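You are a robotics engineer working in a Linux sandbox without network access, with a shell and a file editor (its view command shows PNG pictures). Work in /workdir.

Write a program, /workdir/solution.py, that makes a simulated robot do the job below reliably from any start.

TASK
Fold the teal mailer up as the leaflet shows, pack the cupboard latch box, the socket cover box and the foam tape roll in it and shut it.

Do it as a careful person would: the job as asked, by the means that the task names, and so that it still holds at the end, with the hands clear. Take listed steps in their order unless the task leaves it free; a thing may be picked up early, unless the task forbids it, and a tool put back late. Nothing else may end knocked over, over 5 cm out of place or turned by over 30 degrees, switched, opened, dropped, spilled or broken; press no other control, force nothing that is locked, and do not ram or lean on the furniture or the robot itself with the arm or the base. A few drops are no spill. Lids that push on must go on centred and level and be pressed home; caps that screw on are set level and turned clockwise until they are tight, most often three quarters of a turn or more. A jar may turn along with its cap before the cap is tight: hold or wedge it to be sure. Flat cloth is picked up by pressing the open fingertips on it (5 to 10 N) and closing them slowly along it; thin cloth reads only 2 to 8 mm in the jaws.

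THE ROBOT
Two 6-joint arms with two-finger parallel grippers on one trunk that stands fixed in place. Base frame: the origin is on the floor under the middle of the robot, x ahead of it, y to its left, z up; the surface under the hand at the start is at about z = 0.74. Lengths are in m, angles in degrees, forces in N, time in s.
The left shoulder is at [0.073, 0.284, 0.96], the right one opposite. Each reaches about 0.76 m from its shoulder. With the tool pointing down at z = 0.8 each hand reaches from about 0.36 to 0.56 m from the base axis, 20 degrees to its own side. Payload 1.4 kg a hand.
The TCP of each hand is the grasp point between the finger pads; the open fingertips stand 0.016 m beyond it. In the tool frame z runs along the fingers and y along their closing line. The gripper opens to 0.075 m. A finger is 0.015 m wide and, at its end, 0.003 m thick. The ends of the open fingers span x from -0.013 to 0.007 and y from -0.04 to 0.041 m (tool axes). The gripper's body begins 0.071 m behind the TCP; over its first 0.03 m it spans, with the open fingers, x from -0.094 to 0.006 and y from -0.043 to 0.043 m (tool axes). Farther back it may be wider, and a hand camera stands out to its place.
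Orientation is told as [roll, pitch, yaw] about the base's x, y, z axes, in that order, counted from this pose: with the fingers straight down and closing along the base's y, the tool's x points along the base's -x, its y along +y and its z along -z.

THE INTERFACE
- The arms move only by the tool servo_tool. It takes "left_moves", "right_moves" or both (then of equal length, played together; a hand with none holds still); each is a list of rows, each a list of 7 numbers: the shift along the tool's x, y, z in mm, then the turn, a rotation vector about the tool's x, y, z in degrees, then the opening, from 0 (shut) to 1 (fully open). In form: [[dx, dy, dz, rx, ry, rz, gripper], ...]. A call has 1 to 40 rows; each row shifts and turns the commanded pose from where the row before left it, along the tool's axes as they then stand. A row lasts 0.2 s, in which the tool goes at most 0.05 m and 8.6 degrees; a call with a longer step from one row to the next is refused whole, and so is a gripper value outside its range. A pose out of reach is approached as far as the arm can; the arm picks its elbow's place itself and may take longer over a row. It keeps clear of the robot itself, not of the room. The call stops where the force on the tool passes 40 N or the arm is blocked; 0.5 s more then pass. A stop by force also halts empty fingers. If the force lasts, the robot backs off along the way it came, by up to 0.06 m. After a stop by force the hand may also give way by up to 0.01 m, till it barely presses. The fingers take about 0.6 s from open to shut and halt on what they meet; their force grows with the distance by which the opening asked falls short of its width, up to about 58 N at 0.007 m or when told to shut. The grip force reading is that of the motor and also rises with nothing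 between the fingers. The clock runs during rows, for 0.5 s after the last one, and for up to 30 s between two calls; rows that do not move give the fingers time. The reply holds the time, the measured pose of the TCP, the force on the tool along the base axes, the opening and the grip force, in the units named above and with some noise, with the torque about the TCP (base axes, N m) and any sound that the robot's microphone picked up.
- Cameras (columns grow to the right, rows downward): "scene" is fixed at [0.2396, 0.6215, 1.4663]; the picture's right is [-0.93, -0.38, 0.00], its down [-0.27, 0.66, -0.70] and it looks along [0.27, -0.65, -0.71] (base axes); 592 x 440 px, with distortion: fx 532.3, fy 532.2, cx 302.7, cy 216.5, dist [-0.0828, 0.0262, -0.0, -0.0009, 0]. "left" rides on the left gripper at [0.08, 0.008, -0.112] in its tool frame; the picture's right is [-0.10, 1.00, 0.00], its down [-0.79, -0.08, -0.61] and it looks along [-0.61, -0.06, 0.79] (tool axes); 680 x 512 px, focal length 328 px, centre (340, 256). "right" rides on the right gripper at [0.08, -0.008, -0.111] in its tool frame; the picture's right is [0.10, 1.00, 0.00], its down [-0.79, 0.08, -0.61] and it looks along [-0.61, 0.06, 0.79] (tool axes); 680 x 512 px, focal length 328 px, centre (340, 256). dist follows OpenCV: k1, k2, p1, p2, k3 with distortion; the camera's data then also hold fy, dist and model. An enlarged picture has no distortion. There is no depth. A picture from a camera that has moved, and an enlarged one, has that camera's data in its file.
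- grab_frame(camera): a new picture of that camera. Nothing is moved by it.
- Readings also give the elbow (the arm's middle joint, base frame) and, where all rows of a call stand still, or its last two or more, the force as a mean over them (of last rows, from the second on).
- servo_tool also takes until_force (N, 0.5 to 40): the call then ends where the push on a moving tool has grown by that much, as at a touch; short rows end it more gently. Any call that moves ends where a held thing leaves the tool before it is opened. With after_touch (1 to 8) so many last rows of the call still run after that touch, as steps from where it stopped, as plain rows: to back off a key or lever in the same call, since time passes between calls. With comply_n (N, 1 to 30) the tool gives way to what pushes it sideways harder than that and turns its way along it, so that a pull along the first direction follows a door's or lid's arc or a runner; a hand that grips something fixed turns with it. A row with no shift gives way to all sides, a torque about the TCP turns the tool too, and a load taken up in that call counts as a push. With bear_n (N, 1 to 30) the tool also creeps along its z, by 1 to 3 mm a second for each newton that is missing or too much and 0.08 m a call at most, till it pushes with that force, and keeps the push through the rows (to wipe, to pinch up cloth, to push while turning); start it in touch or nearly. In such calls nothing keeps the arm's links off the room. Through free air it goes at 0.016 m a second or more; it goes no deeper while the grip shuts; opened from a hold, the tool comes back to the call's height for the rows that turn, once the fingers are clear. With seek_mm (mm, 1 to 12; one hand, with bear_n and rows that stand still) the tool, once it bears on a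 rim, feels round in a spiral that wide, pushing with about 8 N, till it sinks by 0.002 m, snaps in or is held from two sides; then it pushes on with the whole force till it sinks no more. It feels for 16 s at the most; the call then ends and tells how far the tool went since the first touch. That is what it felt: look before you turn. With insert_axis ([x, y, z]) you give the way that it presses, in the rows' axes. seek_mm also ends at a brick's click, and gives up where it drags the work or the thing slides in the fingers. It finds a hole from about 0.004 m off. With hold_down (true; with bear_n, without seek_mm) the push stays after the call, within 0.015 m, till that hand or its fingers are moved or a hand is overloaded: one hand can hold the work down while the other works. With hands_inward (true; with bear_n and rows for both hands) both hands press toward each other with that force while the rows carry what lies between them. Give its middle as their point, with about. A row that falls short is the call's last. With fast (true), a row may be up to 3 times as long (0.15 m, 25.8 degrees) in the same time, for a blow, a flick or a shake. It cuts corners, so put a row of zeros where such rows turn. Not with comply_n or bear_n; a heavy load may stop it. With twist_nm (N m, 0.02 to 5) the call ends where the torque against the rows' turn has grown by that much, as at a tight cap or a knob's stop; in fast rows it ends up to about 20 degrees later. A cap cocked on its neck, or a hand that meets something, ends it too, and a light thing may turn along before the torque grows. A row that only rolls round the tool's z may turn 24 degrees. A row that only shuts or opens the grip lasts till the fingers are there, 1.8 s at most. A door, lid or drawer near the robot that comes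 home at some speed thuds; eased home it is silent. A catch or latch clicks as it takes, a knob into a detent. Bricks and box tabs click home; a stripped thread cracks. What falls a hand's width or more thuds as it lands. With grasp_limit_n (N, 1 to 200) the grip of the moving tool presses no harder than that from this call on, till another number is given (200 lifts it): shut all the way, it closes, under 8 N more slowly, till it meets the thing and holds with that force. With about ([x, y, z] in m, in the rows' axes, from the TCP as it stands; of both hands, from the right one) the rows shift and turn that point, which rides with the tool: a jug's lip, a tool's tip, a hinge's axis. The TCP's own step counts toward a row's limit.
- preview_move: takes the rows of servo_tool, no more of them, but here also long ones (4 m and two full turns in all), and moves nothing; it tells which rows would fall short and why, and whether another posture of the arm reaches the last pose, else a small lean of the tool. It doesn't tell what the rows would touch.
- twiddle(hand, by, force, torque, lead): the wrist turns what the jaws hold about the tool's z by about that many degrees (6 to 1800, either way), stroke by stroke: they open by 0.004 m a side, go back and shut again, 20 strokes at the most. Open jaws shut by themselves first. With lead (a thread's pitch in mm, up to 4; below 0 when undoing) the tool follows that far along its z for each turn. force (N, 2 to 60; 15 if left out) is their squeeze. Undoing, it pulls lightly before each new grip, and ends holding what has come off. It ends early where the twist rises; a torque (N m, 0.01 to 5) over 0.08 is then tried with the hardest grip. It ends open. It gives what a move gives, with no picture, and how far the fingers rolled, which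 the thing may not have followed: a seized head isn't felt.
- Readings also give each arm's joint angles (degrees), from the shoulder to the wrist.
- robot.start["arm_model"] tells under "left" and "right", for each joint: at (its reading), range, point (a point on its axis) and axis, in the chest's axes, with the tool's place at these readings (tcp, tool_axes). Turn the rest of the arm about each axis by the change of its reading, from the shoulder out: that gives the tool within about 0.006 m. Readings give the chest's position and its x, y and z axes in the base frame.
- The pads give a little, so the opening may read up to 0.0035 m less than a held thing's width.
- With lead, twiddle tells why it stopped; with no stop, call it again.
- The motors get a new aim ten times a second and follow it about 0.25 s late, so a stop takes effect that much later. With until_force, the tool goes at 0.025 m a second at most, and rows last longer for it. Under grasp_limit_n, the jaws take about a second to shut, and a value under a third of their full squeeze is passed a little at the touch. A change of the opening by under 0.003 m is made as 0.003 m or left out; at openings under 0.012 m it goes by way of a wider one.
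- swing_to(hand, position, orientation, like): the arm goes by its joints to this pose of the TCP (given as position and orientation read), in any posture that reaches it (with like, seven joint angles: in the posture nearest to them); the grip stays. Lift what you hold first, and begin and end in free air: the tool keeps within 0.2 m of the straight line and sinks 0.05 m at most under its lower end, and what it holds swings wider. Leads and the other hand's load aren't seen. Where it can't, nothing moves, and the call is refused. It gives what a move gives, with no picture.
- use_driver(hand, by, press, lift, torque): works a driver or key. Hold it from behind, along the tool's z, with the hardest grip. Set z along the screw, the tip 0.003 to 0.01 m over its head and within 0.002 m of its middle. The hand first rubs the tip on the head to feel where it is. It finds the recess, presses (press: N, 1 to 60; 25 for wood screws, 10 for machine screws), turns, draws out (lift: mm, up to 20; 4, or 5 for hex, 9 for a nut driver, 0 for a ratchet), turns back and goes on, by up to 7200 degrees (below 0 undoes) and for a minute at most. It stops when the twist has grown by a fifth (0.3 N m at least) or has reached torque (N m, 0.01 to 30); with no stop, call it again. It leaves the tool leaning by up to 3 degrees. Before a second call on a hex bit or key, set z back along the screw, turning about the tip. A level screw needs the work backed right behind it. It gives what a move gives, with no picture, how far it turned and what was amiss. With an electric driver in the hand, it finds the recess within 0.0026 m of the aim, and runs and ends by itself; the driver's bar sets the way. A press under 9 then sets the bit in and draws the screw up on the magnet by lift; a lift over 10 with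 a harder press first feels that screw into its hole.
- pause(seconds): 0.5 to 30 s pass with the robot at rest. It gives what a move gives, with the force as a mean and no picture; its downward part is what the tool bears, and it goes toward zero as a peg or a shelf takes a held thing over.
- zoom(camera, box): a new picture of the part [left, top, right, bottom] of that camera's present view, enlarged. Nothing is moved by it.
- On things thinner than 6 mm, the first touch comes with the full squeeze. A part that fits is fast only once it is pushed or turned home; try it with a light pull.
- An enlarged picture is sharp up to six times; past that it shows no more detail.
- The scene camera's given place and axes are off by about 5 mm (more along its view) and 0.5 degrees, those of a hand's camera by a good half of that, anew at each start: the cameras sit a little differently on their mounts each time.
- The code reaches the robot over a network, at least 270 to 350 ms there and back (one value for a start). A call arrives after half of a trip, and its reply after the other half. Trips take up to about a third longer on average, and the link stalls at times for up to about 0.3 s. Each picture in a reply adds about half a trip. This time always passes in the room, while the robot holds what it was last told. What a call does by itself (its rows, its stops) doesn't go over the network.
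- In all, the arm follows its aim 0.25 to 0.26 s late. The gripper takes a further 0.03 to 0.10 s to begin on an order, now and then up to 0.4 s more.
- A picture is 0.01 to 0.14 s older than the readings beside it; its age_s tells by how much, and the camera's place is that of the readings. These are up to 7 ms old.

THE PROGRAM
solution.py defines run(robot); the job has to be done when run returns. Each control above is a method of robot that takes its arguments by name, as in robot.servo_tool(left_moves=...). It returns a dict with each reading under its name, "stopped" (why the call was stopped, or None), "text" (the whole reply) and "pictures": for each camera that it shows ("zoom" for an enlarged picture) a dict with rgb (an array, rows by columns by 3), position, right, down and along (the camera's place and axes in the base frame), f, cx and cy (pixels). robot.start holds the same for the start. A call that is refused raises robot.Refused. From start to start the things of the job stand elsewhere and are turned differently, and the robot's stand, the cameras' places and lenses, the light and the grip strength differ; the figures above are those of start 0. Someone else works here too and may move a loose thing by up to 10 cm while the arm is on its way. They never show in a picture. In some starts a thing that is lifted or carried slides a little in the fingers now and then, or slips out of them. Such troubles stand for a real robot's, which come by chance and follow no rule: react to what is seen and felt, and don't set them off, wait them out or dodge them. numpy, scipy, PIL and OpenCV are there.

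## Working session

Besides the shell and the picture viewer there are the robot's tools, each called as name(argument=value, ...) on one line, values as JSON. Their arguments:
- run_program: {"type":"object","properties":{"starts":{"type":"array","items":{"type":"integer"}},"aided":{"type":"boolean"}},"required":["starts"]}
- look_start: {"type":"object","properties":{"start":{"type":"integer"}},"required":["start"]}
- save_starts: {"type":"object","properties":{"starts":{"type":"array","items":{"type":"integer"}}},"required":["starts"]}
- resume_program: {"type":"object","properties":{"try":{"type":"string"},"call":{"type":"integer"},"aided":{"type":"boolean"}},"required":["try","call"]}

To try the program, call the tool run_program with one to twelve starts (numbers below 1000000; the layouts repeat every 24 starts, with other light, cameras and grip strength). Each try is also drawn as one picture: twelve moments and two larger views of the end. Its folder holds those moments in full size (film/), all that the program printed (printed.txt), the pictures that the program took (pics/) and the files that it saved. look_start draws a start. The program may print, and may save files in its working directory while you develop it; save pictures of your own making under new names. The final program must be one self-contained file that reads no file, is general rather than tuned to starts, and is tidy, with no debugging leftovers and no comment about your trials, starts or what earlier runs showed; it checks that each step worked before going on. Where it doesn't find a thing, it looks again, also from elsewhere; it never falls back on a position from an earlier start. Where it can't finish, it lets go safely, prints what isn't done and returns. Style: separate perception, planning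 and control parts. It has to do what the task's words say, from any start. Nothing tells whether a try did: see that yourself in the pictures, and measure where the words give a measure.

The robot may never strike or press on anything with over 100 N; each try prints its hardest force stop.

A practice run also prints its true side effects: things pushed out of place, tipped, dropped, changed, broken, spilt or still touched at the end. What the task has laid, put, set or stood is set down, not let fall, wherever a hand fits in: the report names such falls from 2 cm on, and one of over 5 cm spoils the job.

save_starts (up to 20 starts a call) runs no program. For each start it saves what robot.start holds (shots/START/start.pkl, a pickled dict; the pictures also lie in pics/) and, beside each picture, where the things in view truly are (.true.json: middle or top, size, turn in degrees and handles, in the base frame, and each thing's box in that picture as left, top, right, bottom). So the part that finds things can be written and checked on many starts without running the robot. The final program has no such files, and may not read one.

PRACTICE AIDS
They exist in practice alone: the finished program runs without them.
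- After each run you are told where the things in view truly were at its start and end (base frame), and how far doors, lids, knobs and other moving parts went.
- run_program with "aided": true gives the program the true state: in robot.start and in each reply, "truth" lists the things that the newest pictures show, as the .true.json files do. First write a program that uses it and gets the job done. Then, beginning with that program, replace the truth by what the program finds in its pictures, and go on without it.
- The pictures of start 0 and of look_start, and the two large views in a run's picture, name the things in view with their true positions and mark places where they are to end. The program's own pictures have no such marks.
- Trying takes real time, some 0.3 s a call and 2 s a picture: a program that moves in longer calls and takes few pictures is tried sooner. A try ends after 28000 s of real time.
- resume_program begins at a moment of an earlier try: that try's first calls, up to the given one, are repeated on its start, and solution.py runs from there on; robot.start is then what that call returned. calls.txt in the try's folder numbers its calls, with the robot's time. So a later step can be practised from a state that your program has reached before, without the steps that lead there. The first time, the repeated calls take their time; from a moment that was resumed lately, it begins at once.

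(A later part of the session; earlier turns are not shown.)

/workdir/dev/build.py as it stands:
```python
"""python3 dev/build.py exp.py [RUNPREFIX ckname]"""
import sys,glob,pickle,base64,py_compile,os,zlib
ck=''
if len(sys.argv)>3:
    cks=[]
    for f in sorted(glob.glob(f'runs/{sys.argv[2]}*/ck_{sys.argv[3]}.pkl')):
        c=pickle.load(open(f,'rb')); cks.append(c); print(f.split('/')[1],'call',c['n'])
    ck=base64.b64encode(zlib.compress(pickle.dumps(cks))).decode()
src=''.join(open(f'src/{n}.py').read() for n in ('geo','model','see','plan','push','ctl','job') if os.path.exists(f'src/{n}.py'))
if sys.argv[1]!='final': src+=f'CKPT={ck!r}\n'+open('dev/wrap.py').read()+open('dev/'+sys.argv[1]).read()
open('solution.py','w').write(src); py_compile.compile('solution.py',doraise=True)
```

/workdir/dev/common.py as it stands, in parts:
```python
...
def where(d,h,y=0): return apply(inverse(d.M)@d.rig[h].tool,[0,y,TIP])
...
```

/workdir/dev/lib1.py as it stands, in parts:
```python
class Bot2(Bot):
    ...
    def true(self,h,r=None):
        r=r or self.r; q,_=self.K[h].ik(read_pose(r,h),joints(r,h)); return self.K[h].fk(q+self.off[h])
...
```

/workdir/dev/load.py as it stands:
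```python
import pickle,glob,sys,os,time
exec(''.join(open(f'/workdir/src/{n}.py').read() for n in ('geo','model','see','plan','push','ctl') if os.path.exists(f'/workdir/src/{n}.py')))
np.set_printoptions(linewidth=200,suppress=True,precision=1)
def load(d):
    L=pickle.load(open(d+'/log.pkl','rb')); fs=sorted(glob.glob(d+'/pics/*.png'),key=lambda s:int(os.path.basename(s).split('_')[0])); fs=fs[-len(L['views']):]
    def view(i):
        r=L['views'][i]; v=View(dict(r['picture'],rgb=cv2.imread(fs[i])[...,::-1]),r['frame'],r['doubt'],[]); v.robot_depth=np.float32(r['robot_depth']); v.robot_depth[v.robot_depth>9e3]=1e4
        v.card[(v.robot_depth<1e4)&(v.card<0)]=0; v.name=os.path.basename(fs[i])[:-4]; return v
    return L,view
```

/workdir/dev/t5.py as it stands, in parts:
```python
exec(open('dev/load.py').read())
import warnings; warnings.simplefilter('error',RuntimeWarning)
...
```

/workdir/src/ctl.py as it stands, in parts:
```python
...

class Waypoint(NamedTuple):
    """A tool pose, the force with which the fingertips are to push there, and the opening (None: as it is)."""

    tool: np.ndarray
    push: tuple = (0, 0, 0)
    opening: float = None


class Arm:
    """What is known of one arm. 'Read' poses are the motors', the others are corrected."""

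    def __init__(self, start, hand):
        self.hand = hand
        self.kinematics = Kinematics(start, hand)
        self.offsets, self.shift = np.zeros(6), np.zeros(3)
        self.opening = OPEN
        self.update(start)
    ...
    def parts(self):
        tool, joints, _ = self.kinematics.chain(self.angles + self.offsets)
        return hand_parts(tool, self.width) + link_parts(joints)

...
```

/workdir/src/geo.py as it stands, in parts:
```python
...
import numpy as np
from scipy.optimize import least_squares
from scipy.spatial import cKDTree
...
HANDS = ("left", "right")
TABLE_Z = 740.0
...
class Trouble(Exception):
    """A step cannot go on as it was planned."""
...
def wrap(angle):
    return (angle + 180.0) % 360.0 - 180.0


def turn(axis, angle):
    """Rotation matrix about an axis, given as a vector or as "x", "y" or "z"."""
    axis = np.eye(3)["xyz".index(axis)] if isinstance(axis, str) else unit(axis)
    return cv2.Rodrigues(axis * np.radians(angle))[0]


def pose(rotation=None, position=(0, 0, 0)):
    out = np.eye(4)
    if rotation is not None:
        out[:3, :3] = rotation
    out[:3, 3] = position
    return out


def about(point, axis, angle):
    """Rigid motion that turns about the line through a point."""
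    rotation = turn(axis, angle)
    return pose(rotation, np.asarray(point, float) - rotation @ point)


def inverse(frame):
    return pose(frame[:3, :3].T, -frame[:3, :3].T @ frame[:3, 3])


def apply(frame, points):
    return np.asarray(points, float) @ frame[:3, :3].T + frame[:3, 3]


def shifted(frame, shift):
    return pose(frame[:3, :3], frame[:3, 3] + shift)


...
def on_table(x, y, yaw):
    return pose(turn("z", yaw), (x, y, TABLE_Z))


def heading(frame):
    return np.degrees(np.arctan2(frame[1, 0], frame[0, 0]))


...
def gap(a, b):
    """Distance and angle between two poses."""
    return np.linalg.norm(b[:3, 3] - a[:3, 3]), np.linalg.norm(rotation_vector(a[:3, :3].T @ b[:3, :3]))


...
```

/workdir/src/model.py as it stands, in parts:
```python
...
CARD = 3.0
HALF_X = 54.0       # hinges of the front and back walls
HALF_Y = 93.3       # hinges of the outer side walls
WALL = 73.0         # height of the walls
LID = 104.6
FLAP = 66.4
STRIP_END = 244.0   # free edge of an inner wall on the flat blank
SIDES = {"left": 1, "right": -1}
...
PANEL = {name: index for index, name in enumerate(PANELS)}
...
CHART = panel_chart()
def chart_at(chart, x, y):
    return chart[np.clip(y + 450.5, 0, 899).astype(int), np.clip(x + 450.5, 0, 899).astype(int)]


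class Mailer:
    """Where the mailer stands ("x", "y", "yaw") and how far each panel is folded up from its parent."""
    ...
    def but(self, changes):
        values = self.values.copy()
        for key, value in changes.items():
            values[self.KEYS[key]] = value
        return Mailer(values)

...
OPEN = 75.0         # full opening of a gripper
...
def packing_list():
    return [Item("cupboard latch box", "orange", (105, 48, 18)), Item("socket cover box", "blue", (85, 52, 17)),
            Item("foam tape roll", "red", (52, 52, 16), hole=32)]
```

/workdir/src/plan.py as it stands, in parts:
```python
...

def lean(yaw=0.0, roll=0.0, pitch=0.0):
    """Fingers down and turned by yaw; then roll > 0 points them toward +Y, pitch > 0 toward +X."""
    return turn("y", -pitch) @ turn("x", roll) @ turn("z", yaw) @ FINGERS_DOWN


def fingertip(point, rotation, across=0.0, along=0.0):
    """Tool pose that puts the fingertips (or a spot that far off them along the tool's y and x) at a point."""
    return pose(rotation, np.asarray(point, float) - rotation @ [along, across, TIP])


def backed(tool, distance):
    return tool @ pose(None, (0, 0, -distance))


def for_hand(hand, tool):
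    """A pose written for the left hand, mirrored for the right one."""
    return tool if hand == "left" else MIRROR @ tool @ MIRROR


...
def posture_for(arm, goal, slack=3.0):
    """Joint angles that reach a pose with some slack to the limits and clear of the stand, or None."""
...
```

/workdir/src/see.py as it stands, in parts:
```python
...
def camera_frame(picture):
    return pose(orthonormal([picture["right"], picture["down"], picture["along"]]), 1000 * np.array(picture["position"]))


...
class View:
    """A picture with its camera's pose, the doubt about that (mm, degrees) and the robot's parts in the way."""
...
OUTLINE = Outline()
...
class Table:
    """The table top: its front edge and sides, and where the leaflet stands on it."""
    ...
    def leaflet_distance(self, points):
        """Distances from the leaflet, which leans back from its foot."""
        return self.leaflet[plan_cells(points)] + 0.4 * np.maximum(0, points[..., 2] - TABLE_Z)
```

```bash
cd /workdir; cat > src/moves.py <<'E'


# ======================================================================= planning: the folding moves
# Paths are in the mailer's frame and written for the left hand.

FRONT, SIDE, BACK = 90.0, 0.0, -90.0  # yaws at which the hand's closing line points outward
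FLAT = Mailer([0, 0, 0])


def cos_sin(angle):
    return np.cos(np.radians(angle)), np.sin(np.radians(angle))


def moved_by(point, shift):
    return Waypoint(shifted(point.tool, shift), opening=point.opening)


def on_panel(mailer, name, point):
    """A point of the flat blank as it is carried by its panel, and the normal of the panel's inner face."""
    frame = mailer.local[PANEL[name]]
    return apply(frame, point), frame[:3, 2]


class Stroke:
    """The outer fingertip at work in an upright plane through the mailer, pointing inward by tilt."""

    def __init__(self, yaw, aside, tilt, opening=0.0):
        self.plane, self.aside, self.rotation, self.opening = turn("z", yaw), aside, lean(0, -tilt), opening

    def at(self, out, height, inward=0.0, down=0.0):
        tool = pose(self.plane) @ fingertip((self.aside, out, height), self.rotation, self.opening / 2)
        return Waypoint(tool, self.plane @ (0, -inward, -down), self.opening)

    def arc(self, hinge, radius, angle, onward=0.0, squeeze=0.0, down=0.0):
        """On a panel that is folded up by angle, pushing it onward and toward its hinge."""
        cos, sin = cos_sin(angle)
        return self.at(hinge + radius * cos, radius * sin, squeeze * cos + onward * sin, squeeze * sin - onward * cos + down)


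def base_hold(spot, rotation, force):
    over, on = fingertip((*spot, 15), rotation), fingertip((*spot, 2), rotation)
    return [Waypoint(backed(over, 105), opening=0), Waypoint(over), Waypoint(on), Waypoint(on, (0, 0, -force))]


def top_hold():
    over, near, on = (fingertip((-15, 87.5, z), turn("z", 10) @ lean(0, -55)) for z in (95, 82, 76))
    return [Waypoint(shifted(over, (0, 62, 25)), opening=0), Waypoint(over), Waypoint(near), Waypoint(on), Waypoint(on, (0, -3, -20))]


HOLDS = {"from the lid's side": base_hold((12, 25), lean(-90, -15, -28), 24),
         "from the front": base_hold((-18, -15), lean(90, 10, 20), 20),
         "inside": base_hold((7, 38), turn("x", -8) @ lean(0, 0, 31), 26),
         "on the side wall": top_hold()}


def lift_front(aside):
    """The front wall's edge rides up on a finger pad that is pressed against it: way in, lift, way out."""
    pad, under = Stroke(FRONT, aside, 14, 40), Stroke(FRONT, aside, 35, 40)
    return ([pad.at(138, 60), pad.at(138, 10)],
            [pad.at(137, 0, 0, 5), pad.at(126, 0, 0, 5), pad.at(124, 0, 8, 5), pad.at(121, 0, 16, 5), pad.at(121, 0, 16)]
            + [pad.arc(HALF_X, 67, angle, min(5, 0.27 * angle) + 1.5, 16) for angle in (10, 18, 26, 36)],
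            [pad.at(113, 36), pad.at(140, 30), under.at(142, 15)])


def hook_front():
    under = Stroke(FRONT, -30, 35, 40)
    return ([under.at(142, 15), under.at(140, 2), under.at(120, 2)]
            + [under.arc(HALF_X, 60, angle, min(3, 0.2 * angle)) for angle in (12, 30, 45, 60)]
            + [under.arc(HALF_X, 60, 40), under.at(135, 40)])


def fold_front():
    tip = Stroke(FRONT, -25, 48)
    return ([tip.at(140, 30), tip.at(135, 10)]
            + [tip.arc(HALF_X, 58, angle, min(3.5, 0.1 * angle)) for angle in np.linspace(10, 130, 9)],
            [tip.arc(HALF_X, 60, angle) for angle in (110, 90, 65)] + [tip.at(120, 70), tip.at(110, 130)])


def lift_edge(yaw, aside, hinge, edge, squeeze, top):
    """The same for a long run of panels; it ends with the shut fingers before the lifted edge."""
    pad, tip = Stroke(yaw, aside, 12, 40), Stroke(yaw, aside, 55)
    radius = edge - hinge - 2.5
    cos, sin = cos_sin(top)
    return ([pad.at(edge + 12, 60), pad.at(edge + 12, 10)],
            [pad.at(edge + 11, 0, 0, 5), pad.at(edge, 0, 0, 5), pad.at(edge - 1, 0, squeeze + 2, 5), pad.at(edge - 1, 0, squeeze)]
            + [pad.arc(hinge, radius - 0.3 * angle, angle, 1.5, squeeze) for angle in np.linspace(5, top, 5)],
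            [pad.at(hinge + radius * cos + 10, radius * sin - 12), pad.at(edge + 24, radius * sin - 20), tip.at(edge + 24, 30)])


def lift_lid(aside):
    return lift_edge(BACK, aside, HALF_X, LID_END, 7, 29)


def lift_strip(aside):
    return lift_edge(SIDE, aside, HALF_Y, STRIP_END, 6, 25)


def fold_back():
    tip, low = Stroke(BACK, -10, 55), Stroke(BACK, -10, 70)
    return ([tip.at(320, 30), tip.at(312, 7), tip.at(290, 7)]
            + [tip.arc(HALF_X, 226 - 0.15 * angle, angle, 1) for angle in (5, 15, 25, 35, 45, 55, 68)]
            + [tip.at(110, 160, 1.3), tip.at(88, 105, 2), tip.at(66, 60, 3.5)]
            + [tip.arc(HALF_X, 58, angle, 3.5) for angle in (92, 110)],
            [low.at(60, 55), low.at(105, 45)])


def overfold(yaw, top):
    """One wall is bent far inward while the other hand braces the wall opposite.

    Each part is the path of this hand and of the other: way in, both walls inward, this one alone, way out.
    """
    this, that = Stroke(yaw, -10, 70), Stroke(-yaw, -10, 70)
    return [[[tip.at(105, 45)] for tip in (this, that)],
            [[tip.arc(HALF_X, 58, angle, min(3.5, 0.07 * (angle - 60))) for angle in (70, 85, 100, 115, 128)] for tip in (this, that)],
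            [[this.arc(HALF_X, 58, 128, 2, down=3)] * 4 + [this.arc(HALF_X, 58, a, 2, down=5 + (a - 128) / 4) for a in (140, top)],
             [that.arc(HALF_X, radius, angle) for radius, angle in ((58, 110), (50, 90), (40, 70), (40, 45))]],
            [[this.arc(HALF_X, 58, 130, 1)] + [this.arc(HALF_X, 58, angle) for angle in (110, 90, 70)] + [this.at(105, 45)],
             [that.arc(HALF_X, 40, 45), that.arc(HALF_X, 50, 60)] + [that.arc(HALF_X, 58, 60)] * 2 + [that.at(105, 45)]]]


def wall_pinches(mailer):
    """Tool poses on the front wall, for either hand."""
    return [fingertip(on_panel(mailer, "front", (-96, -28 * sign, CARD / 2))[0], lean(90 * sign, 0, 90 - mailer["front"]))
            for sign in (1, -1)]


def fold_ear(mailer, wall, top):
    """Way in, fold, way out."""
    name, front = f"left {wall} ear", wall == "front"

    def at(angle, force=0.0, off=0.0):
        point, normal = on_panel(mailer.but({name: angle}), name, (-74 if front else 74, 131, -4 - off))
        point[2] = np.interp(angle, (30, 90, 147), (19, 24, 20))
        yaw = np.interp(angle, (0, 90, 145), (10, 15, 22) if front else (3, 18, 35))
        return Waypoint(fingertip(point, turn("z", yaw) @ lean(0, -62)), force * normal, 0)

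    start = at(0, off=25 if front else 14)
    return ([moved_by(start, (0, 55, 25)), start],
            [at(angle, min(2.7, 0.15 * angle)) for angle in np.linspace(0, top, 11)],
            [at(angle) for angle in (top - 20, top - 40, 85)] + [moved_by(at(70), (0, 30, 5)), moved_by(at(70), (0, 70, 25))])


def straighten(wall):
    """A nudge that stands the front or the back wall upright: way in, nudge, way out."""
    def at(x, y, z, push=0.0):
        return Waypoint(fingertip((x, y, z), turn("z", 15) @ lean(0, -62)), (push, 0, 0), 0)

    if wall == "front":
        return [at(-90, 135, 50), at(-90, 84, 42)], [at(-65, 84, 42, 1.5)], [at(-85, 84, 42), at(-85, 135, 50)]
    return [at(122, 175, 130), at(122, 125, 130)], [at(52, 125, 132, -0.5)], [at(80, 125, 130), at(80, 175, 130)]


def on_strip(outer, rolled, radius, height):
    folds = {"left outer": outer, "left top": rolled / 2, "left inner": rolled / 2}
    return on_panel(FLAT.but(folds), "left inner", (0, 173.2 + radius, height))


def raise_strip():
    """From under the strip's edge until the outer wall stands; the jaws open on the way."""
    tip = Stroke(SIDE, 0, 55)
    path = [tip.at(STRIP_END + 24, 30), tip.at(STRIP_END + 14, 7)]
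    for angle, tilt, opening in [(a, 55, 0) for a in (0, 8, 18, 29, 40, 50)] + [(60, 53, 20), (70, 50, 45), (80, 47, 65), (88, 45, 75)]:
        point, normal = on_strip(angle, 0, 45, -3)
        point[2] = max(point[2], 7)
        path.append(Waypoint(fingertip(point, turn("x", -tilt) @ lean(0, 0, angle / 6), -opening / 2), 1.2 * (angle > 0) * normal, opening))
    return path


def roll_strip():
    """The inner finger rolls the strip over and down while the outer one comes to lie on the outer wall."""
    path = []
    for rolled in (0, 20, 40, 55, *range(70, 181, 10)):
        tilt = np.interp(rolled, (0, 40, 90, 120, 150, 175), (45, 42, 32, 18, 8, 0))
        point, normal = on_strip(91, rolled, np.interp(rolled, (100, 150), (44, 50)), -1)
        outside = HALF_Y + CARD / 2 + np.interp(rolled, (70, 100, 130, 170, 180), (15, 5, 2, 0, -5))
        opening = min(OPEN, (outside - point[1]) / cos_sin(tilt)[0])
        rotation = turn("x", -tilt) @ lean(0, 0, np.interp(rolled, (0, 90), (15, 33)))
        path.append(Waypoint(fingertip(point, rotation, -opening / 2), 3.3 * normal * (0, rolled < 100, 1), opening))
    return path


def lid_frame(mailer, angle=None):
    """Takes points of the lid as it stands upright on the upright back wall to where they are."""
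    mailer = mailer if angle is None else mailer.but({"lid": angle})
    return mailer.local[PANEL["lid"]] @ inverse(FLAT.but({"back": 90}).local[PANEL["lid"]])


FLAP_HINGE = np.array([HALF_X, 0, CARD / 2 + WALL + LID])


def lid_pinch(mailer):
    return lid_frame(mailer) @ fingertip((HALF_X, 62, 148), lean(90, -52))


def flap_pinch(mailer):
    return lid_frame(mailer) @ about(FLAP_HINGE, "y", -mailer["flap"]) @ fingertip(FLAP_HINGE + (0, 58, 42), lean(90, -55))


def behind_flap(mailer, angle, off=0.0):
    """The shut fingers behind the tuck flap, with a push of 1 N."""
    frame, (cos, sin) = lid_frame(mailer), cos_sin(angle)
    off += CARD / 2 + 14 * np.tan(np.radians(max(0, 30 - angle)))
    point = apply(frame, FLAP_HINGE + (off * cos - 52 * sin, 25, 52 * cos + off * sin))
    return Waypoint(fingertip(point, lean(0, 0, 35), 0, np.interp(angle, (60, 130), (6, 3))), frame[:3, :3] @ (-cos, 0, -sin), 0)


def fold_wing(mailer, top):
    """One finger sweeps the wing round; the other then closes on the lid's back: way in, fold, way out."""
    frame = lid_frame(mailer)

    def at(angle, force=0.0, off=0.0):
        cos, sin = cos_sin(angle)
        off += CARD / 2 + 18 * np.tan(np.radians(max(0, 20 - angle)))
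        x = HALF_X - 46 * sin + off * cos + np.interp(angle, (70, 110), (3, 0))
        opening = min(OPEN, HALF_X + 2 - x) if angle > 90 else OPEN
        tool = frame @ fingertip((x, 82.2 + 46 * cos + off * sin, 130), lean(90, -52), opening / 2, 4)
        return Waypoint(tool, frame[:3, :3] @ (-force * cos, -force * sin, 0), opening)

    return ([moved_by(at(0, off=15), (0, 50, 20)), at(0, off=15)],
            [at(angle, np.interp(angle, (0, 15, 100, 140), (0, 2.5, 2.5, 0))) for angle in (*range(0, 151, 15), 160, top)],
            [at(angle) for angle in (145, 130, 110, 90, 75)] + [moved_by(at(75), (0, 60, 25))])


def astride_lid(mailer, lid, flap, force, opening=None):
    """One finger bends the flap inward with that force; the other lies on the lid's back unless the opening is given."""
    frame, (cos, sin) = lid_frame(mailer, lid), cos_sin(flap)
    pitch = np.interp(lid, (5, 35, 60), (3, 8, 26))
    rotation = lean(-90, -np.interp(lid, (5, 40), (22, 5)), pitch)
    point = apply(frame, FLAP_HINGE + (CARD / 2 * cos - 47 * sin, -10, 47 * cos + CARD / 2 * sin))
    push = frame[:3, :3] @ (-force * cos, 0, -force * sin)
    if opening is None:
        opening = (apply(frame, FLAP_HINGE + (CARD / 2, 0, 0)) - point) @ frame[:3, 0] / (rotation[:, 1] @ frame[:3, 0]) + 2
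        push = push - frame[:3, 0] * np.interp(lid, (10, 30), (0.5, 1.5))
    return Waypoint(fingertip(point, rotation, -opening / 2 - np.interp(flap + lid - pitch, (80, 110), (3, 0)), 5), push, opening)


def on_lid(mailer, lid, radius):
    """The rear finger on the lid's back, with a push of 1 N."""
    frame = lid_frame(mailer, lid)
    rotation = lean(-90, -5, np.interp(lid, (62, 66, 76, 90), (26, 15, 2, -4)))
    return Waypoint(fingertip(apply(frame, (HALF_X + CARD / 2, -10, CARD / 2 + WALL + radius)), rotation, 32.5, 5), -frame[:3, 0], 65)
E
python3 - <<'E'
s=open('/workdir/src/model.py').read()
s=s.replace("FLAP = 66.4\n","LID_END = 298.0     # free edge of the tuck flap on the flat blank\n")
open('/workdir/src/model.py','w').write(s)
s=open('/workdir/src/ctl.py').read()
a=s.index('class Waypoint'); b=s.index('class Arm')
w=s[a:b]; s=s[:a]+s[b:]
open('/workdir/src/ctl.py','w').write(s)
s=open('/workdir/src/plan.py').read()
s=s.replace('def lean(',w+'def lean(',1)
open('/workdir/src/plan.py','w').write(s)
for f in ('dev/build.py','dev/load.py'):
    s=open('/workdir/'+f).read().replace("'plan','push'","'plan','moves','push'"); open('/workdir/'+f,'w').write(s)
E
cat > dev/t7.py <<'E'
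exec(open('dev/load.py').read())
st=pickle.load(open('shots/10/start.pkl','rb')); A={h:Arm(st,h) for h in HANDS}
def flat(p): return [q for x in p for q in (flat(x) if isinstance(x,list) else [x])] if not isinstance(p,Waypoint) else [p]
def pick(P): return [p.tool for p in P[::max(1,len(P)//6)]]+[P[-1].tool]
front=[('left',pick(HOLDS["from the lid's side"])),('right',pick(flat(lift_front(-30)))+pick(hook_front())+pick(flat(fold_front())))]
back=[('right',pick(HOLDS["from the front"])),('left',pick(flat(lift_lid(-10)))+pick(flat(fold_back())))]
over=[('left',pick(flat([p[0] for p in overfold(BACK,152)]))),('right',pick(flat([p[0] for p in overfold(FRONT,152)])))]
def ok(P,S): return all(posture_for(A[h],P@for_hand(h,t)) is not None for h,T in S for t in T)
ys=range(-120,101,20)
for x in (330,360,390,420,450,480):
    print(x,' | '.join(''.join(str(ok(P,front)+2*ok(P,back)+4*ok(P,over)) for y in ys for P in [on_table(x,y,yaw)]) for yaw in (45,60,75,90,105,120,135)))
E
time python3 dev/t7.py
```

```text
330 000000000000 | 000000000000 | 666666004444 | 777777777777 | 555551155555 | 001111111110 | 000000000000
360 000000000000 | 000000000000 | 777755555555 | 777777777775 | 155555555555 | 000011111111 | 000000000000
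390 000000000000 | 100000000011 | 755555555511 | 777777777755 | 333777777777 | 000000000000 | 000000000000
420 000000000011 | 111111111111 | 555555551111 | 777777777555 | 333337777777 | 000000000000 | 000000000000
450 000000001111 | 111111111111 | 555555111111 | 777777775555 | 222333377777 | 000000000000 | 000000000000
480 000011111111 | 111111111111 | 111111111111 | 777777555555 | 222222233322 | 000222222200 | 000000000000
real	0m13.832s
user	0m13.919s
sys	0m0.044s
```

```bash
cd /workdir; cat > src/push.py <<'E'


# ======================================================================= planning: pushing the flat blank
# Points of the table's plane are complex numbers here.

FRICTION_CENTRE, FRICTION_RADIUS = 57.0, 150.0
FROM_BLANK = cv2.distanceTransform(np.uint8(CHART < 0), cv2.DIST_L2, 3)
RIM = OUTLINE.points[OUTLINE.hinge == 0][::5] @ (1, 1j)


def spin(vectors, angle):
    return vectors * np.exp(1j * np.radians(angle))


def spatial(points, height=TABLE_Z):
    return np.stack(np.broadcast_arrays(np.real(points), np.imag(points), height), -1)


def push_menu():
    """Pushes on the blank's edges: point, inward normal, and the pole and angle of the turn that follows."""
    spots = [(-126.5 + 1j * y, 1) for y in (30, 80)] + [(LID_END + 1j * y, -1) for y in (5, 42)]
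    spots += [(x + 1j * y, -1j) for x, y in ((-90, 141), (85, 141), (2, 244), (188, 146), (260, 77.5))]
    spots += [(sign * x + 1j * y, -sign) for sign in (1, -1) for x, y in ((51, 185), (49, 224))]
    spots += [(np.conj(point), np.conj(normal)) for point, normal in spots]
    menu = []
    for point, normal in spots:
        for force in spin(normal, np.array([-18, 0, 18])):
            rate = (np.conj(point - FRICTION_CENTRE) * force).imag / FRICTION_RADIUS ** 2 + 1e-7
            pole = FRICTION_CENTRE + 1j * force / rate
            menu += [(point, normal, pole, np.degrees(np.sign(rate) * length / abs(point - pole)))
                     for length in (25, 50, 85, 130, 185) if length < 100 or abs(rate) > 0.003]
    point, normal, pole, angle = np.array(menu).T
    return point, normal, pole, angle.real


PUSH_POINT, PUSH_NORMAL, PUSH_POLE, PUSH_ANGLE = push_menu()


def off_sideways(centres, yaws, table):
    """Under 1 where the blank lies with its lid to one side so that the hands can raise its front wall."""
    side, nearest = np.sign(wrap(yaws)), max(370, table.front + 65)
    return np.max([np.abs(wrap(yaws) * side - 88) / 14, np.abs(centres.imag * side + 20) / 65,
                   np.abs(2 * centres.real - nearest - 450) / (450 - nearest)], 0)


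class PushPlanner:
    """The cheapest series of fingertip pushes that lays the blank sideways, by value iteration over its places."""

    ORIGIN, STEP, SHAPE = np.array([250, -260, -180]), np.array([20, 20, 7.5]), (17, 27, 48)

    def __init__(self, arms, table, items):
        self.arms, self.table = arms, table
        x, y, yaws = (self.ORIGIN + self.STEP * np.indices(self.SHAPE).reshape(3, -1).T).T
        centres = x + 1j * y
        self.risks = self.risk(centres, yaws, np.vstack([apply(item.place, item.hull) for item in items])[:, :2] @ (1, 1j))
        starts, ends, prices = [], [], []
        for first in range(0, len(yaws), 1000):
            rows, _, price, centre, yaw = self.outcomes(centres[first:first + 1000], yaws[first:first + 1000])
            starts.append(rows + first)
            ends.append(self.cell(centre, yaw))
            prices.append(price)
        starts, ends, prices = map(np.concatenate, (starts, ends, prices))
        movable, firsts = np.unique(starts, return_index=True)
        arrived = (off_sideways(centres, yaws, table) < 1) & (self.risks < 1)
        self.values = np.where(arrived, 0, 30.0)
        for _ in range(16):
            values = np.full(len(yaws), 30.0)
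            values[movable] = np.minimum(30, np.minimum.reduceat(prices + self.values[ends], firsts))
            self.values = gaussian_filter(np.where(arrived, 0, values).reshape(self.SHAPE), (0.45, 0.45, 0.7),
                                          mode=("nearest", "nearest", "wrap")).ravel()

    def risk(self, centres, yaws, obstacles):
        """The price, in pushes, of lying near the things, the leaflet or the table's edge."""
        local = spin(obstacles - centres[:, None], -yaws[:, None])
        things = chart_at(FROM_BLANK, local.real, local.imag).min(1)
        leaflet = self.table.leaflet_distance(spatial(centres[:, None] + spin(RIM, yaws[:, None]))).min(1)
        weight = (centres + spin(FRICTION_CENTRE, yaws)).real
        return (np.maximum(0, 40 - things) ** 2 / 200 + np.maximum(0, 40 - leaflet) ** 2 / 120
                + np.maximum(0, max(self.table.front + 65, 300) - weight) ** 2 / 150)

    def coordinates(self, centres, yaws):
        return (np.stack([centres.real, centres.imag, wrap(yaws)], -1) - self.ORIGIN) / self.STEP

    def cell(self, centres, yaws):
        indices = np.round(self.coordinates(centres, yaws)).astype(int).T
        return np.ravel_multi_index(indices, self.SHAPE, mode=("clip", "clip", "wrap"))

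    def within_reach(self, hand, fingers, ways):
        """A fingertip that slides straight away from its shoulder digs into the table."""
        out = fingers - self.arms[hand].kinematics.points[0, :2] @ (1, 1j)
        return ((np.abs(np.abs(out) - 360) < 120) & ((ways * np.conj(out)).real < 0.8 * np.abs(out) * np.abs(ways))
                & (fingers.real > max(215, self.table.front + 20)) & (fingers.imag * SIDES[hand] > -130))

    def outcomes(self, centres, yaws):
        """The possible pushes from these places: which place, which push, its price, and the place that it leads to."""
        near = [self.within_reach(hand, centres[:, None] + spin(PUSH_POINT, yaws[:, None]), spin(PUSH_NORMAL, yaws[:, None]))
                for hand in HANDS]
        rows, pushes = np.nonzero(near[0] | near[1])
        point, pole, angle = PUSH_POINT[pushes], PUSH_POLE[pushes], PUSH_ANGLE[pushes]
        poles = centres[rows] + spin(pole, yaws[rows])
        usable, price = [reach[rows, pushes] for reach in near], 1 + np.abs(angle) / 80
        for share in (1 / 3, 2 / 3, 1):
            yaw = yaws[rows] + share * angle
            centre, lever = poles - spin(pole, yaw), spin(point - pole, yaw)
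            usable = [so_far & self.within_reach(hand, poles + lever, 1j * angle * lever) for hand, so_far in zip(HANDS, usable)]
            price = price + self.risks[self.cell(centre, yaw)] / 2
        keep = (usable[0] | usable[1]) & (np.abs(centre.imag) < 260) & (np.abs(centre.real - 410) < 160)
        return rows[keep], pushes[keep], price[keep], centre[keep], yaw[keep]

    def path(self, hand, place, push):
        """Waypoints in the base frame for one push, from over its run-up to over its end; None if out of reach."""
        point, normal = PUSH_POINT[push], PUSH_NORMAL[push]
        stages = [place @ about(spatial(PUSH_POLE[push], 0), "z", angle) for angle in np.linspace(0, PUSH_ANGLE[push], 7)]
        spots = [(stages[0], 22, 50), (stages[0], 22, 8), (stages[0], 22, 0)] + [(stage, 4, 0) for stage in stages]
        spots += [(stages[-1], 12, 0), (stages[-1], 12, 50)]
        for slant in (0, 45, -45, 90, -90):
            rotation = lean(np.degrees(np.angle(normal)) + 180 + slant)
            tools = [stage @ fingertip(spatial(point - off * normal, height), rotation) for stage, off, height in spots]
            postures = [posture_for(self.arms[hand], tools[index]) for index in (0, 2, 6, 9, 11)]
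            if all(angles is not None for angles in postures) and np.ptp([angles[5] for angles in postures]) < 150:
                return [Waypoint(tool, (0, 0, -3 * (height == 0)), 0) for tool, (_, _, height) in zip(tools, spots)]
        return None

    def next_push(self, place):
        """Hand, waypoints and the blank's expected place."""
        centre, yaw = place[:2, 3] @ (1, 1j), heading(place)
        _, pushes, price, centres, yaws = self.outcomes(np.array([centre]), np.array([yaw]))
        values = np.pad(self.values.reshape(self.SHAPE), ((0, 0), (0, 0), (0, 1)), mode="wrap")
        for choice in np.argsort(price + map_coordinates(values, self.coordinates(centres, yaws).T, order=1, mode="nearest")):
            finger, way = centre + spin(PUSH_POINT[pushes[choice]], yaw), spin(PUSH_NORMAL[pushes[choice]], yaw)
            for hand in sorted(HANDS, key=lambda hand: -SIDES[hand] * finger.imag):
                path = self.within_reach(hand, finger, way) and self.path(hand, place, pushes[choice])
                if path:
                    return hand, path, on_table(centres[choice].real, centres[choice].imag, yaws[choice])
        raise Trouble("no edge of the blank is within reach")
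E
sed -i 's/^from scipy.optimize import least_squares/from scipy.ndimage import gaussian_filter, map_coordinates\nfrom scipy.optimize import least_squares/' src/geo.py
cat > dev/t8.py <<'E'
exec(open('dev/load.py').read())
import json
EDGE=[170,290,330,240,220,280,220,190,200,210,210,220,330,140,160,190,170,170,300,220,210,220,220,270]
rng=np.random.default_rng(0)
for s in map(int,sys.argv[1:]):
    st=pickle.load(open(f'shots/{s}/start.pkl','rb')); A={h:Arm(st,h) for h in HANDS}
    t=json.load(open(f'shots/{s}/pics/000_scene.true.json')); t={x['name']:x for x in (t if isinstance(t,list) else t['things'])}; m=t['teal mailer']
    blank=Mailer([m['centre'][0]*1000,m['centre'][1]*1000,m['yaw']+90]); p=st['pictures']['scene']
    T=Table([View(p,camera_frame(p),(1,1),[q for a in A.values() for q in a.parts()])],blank); f=T.front; T.front=EDGE[s]+10
    items=packing_list()
    for it,xy in zip(items,((420,470),(400,-470),(480,-470))): it.place=on_table(*xy,0)
    t0=time.time(); PP=PushPlanner(A,T,items); t1=time.time()-t0; res=[]
    for trial in range(5):
        P=blank.place; n=0; lo=99; trace=[]
        while off_sideways(np.array(P[:2,3]@(1,1j)),heading(P),T)>=1 and n<25:
            try: h,path,E=PP.next_push(P)
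            except Trouble: n=-1; break
            d=gap(P,E); P=on_table(*(E[:2,3]+rng.normal(0,3+.06*d[0]+.1*d[1],2)),heading(E)+rng.normal(0,2+.15*d[1])); n+=1
            lo=min(lo,T.leaflet_distance(spatial(P[:2,3]@(1,1j)+spin(RIM,heading(P)))).min()); trace.append(f'{h[0]}{P[0,3]:.0f},{P[1,3]:.0f},{heading(P):.0f}')
        res.append(f'{n}/{lo:.0f}')
    print(s,f'{t1:.0f}s',blank.values[:3].round(),f'V={PP.values[PP.cell(np.array(blank.values[0]+1j*blank.values[1]),blank.values[2])]:.1f}',*res,' '.join(trace[:7]))
E
(python3 dev/t8.py $(seq 0 11) > /tmp/a.txt 2>&1 & python3 dev/t8.py $(seq 12 23) > /tmp/b.txt 2>&1; wait); cat /tmp/a.txt /tmp/b.txt
```

```text
0 2s [ 330. -142.    6.] V=4.5 4/84 3/88 4/99 4/80 4/80 l363,-101,-6 l489,-61,-35 r439,2,-64 r409,66,-82
1 1s [464.  78. 209.] V=5.1 5/99 4/99 4/99 5/99 5/88 l481,3,-146 r511,-37,-139 l480,-36,-119 l429,-74,-96 r413,-3,-91
2 1s [504.   9. 118.] V=3.2 2/99 4/99 2/99 2/99 2/99 r449,55,90 l416,-13,81
3 2s [455. -51. 199.] V=5.3 4/99 4/99 6/99 4/99 6/99 l386,-99,-136 r407,-58,-129 l360,-95,-119 r373,-71,-110 r381,-7,-104 r375,76,-91
4 2s [487.  87. -61.] V=5.0 2/38 4/19 4/23 4/31 3/31 r479,132,-92 l462,59,-88 l436,-24,-90
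5 2s [453.  38. -36.] V=5.6 3/92 5/88 5/73 5/80 5/69 r433,93,-59 l465,16,-64 r465,39,-73 r470,108,-100 l447,32,-97
6 2s [367. -43.  -7.] V=4.0 4/99 3/99 4/99 3/99 3/99 l454,-33,-27 r414,21,-57 r404,72,-79
7 2s [ 429. -135.  -61.] V=3.7 3/61 3/57 2/80 3/50 3/53 r434,-127,-50 r449,-38,-70 r445,44,-80
8 2s [338. -77. -23.] V=3.7 3/76 2/83 3/96 3/96 2/69 r440,-64,-45 r437,7,-88
9 2s [438. -71.   1.] V=4.1 4/46 3/57 3/53 3/99 4/38 r366,-22,-31 r434,-49,-35 r421,25,-57 r433,80,-90
10 2s [379. -50.   4.] V=4.6 3/42 7/53 3/38 4/50 5/53 l390,-122,18 l358,-209,44 r338,-161,52 r354,-125,74 r371,-52,91
11 2s [332. -97.  -4.] V=5.1 4/61 5/75 4/57 3/73 5/46 l360,-70,-17 r459,-97,-32 r411,-43,-62 r420,3,-67 r396,37,-75
12 1s [ 430. -122.    9.] V=13.2 12/99 8/99 11/99 16/99 9/99 r428,-44,1 l454,-119,-9 r473,-84,-3 r516,5,-28 r500,95,-72 l518,50,-79 r494,147,-109
13 2s [295. -92.  22.] V=5.4 4/50 6/96 7/98 5/50 -1/99 r252,9,37 l246,-29,18
14 2s [ 277. -155.  -16.] V=5.2 4/69 5/92 4/53 4/99 5/53 r318,-152,-35 r339,-65,-39 r432,-111,-54 r444,-49,-75 r399,8,-86
15 2s [385.  77.   0.] V=4.3 3/42 3/57 3/50 3/67 4/51 l349,62,23 l429,65,42 l440,-7,65 l441,-72,81
16 2s [389.  67. -15.] V=4.0 4/99 3/99 3/99 3/99 3/99 r352,159,-49 l356,175,-57 l430,59,-80
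17 2s [455. -11. 215.] V=4.2 4/55 3/55 4/46 4/21 3/40 l388,-38,-113 l372,-66,-103 r391,16,-90
18 1s [ 444. -109.   53.] V=7.0 9/49 6/61 10/31 11/61 7/57 r474,-147,58 r475,-153,62 r497,-74,69 l491,-87,77 l488,-182,105 r410,-46,70 l401,-67,77
19 2s [366. -61.   1.] V=4.7 4/86 5/74 5/86 5/71 6/96 l362,-109,-4 r354,-33,-17 r412,-34,-31 r401,73,-62 l424,-10,-64 r399,45,-81
20 2s [ 362. -197.   21.] V=5.1 3/99 4/84 6/99 6/99 4/99 r347,-73,52 r403,-140,57 r395,-153,65 r422,-62,92
21 2s [361. -27.  -2.] V=5.2 4/50 5/38 7/26 5/42 4/46 l372,-99,-5 r432,-80,-32 r396,-2,-72 r393,22,-78
22 2s [428. -55.  43.] V=2.6 2/99 2/99 2/99 2/99 2/99 l421,-141,79 r420,-67,83
23 1s [397. -20.   2.] V=7.5 8/57 9/50 8/53 14/46 7/65 l390,-116,21 l368,-149,33 r359,-119,41 r364,-168,45 r386,-150,61 l377,-173,65 r419,-58,86
```

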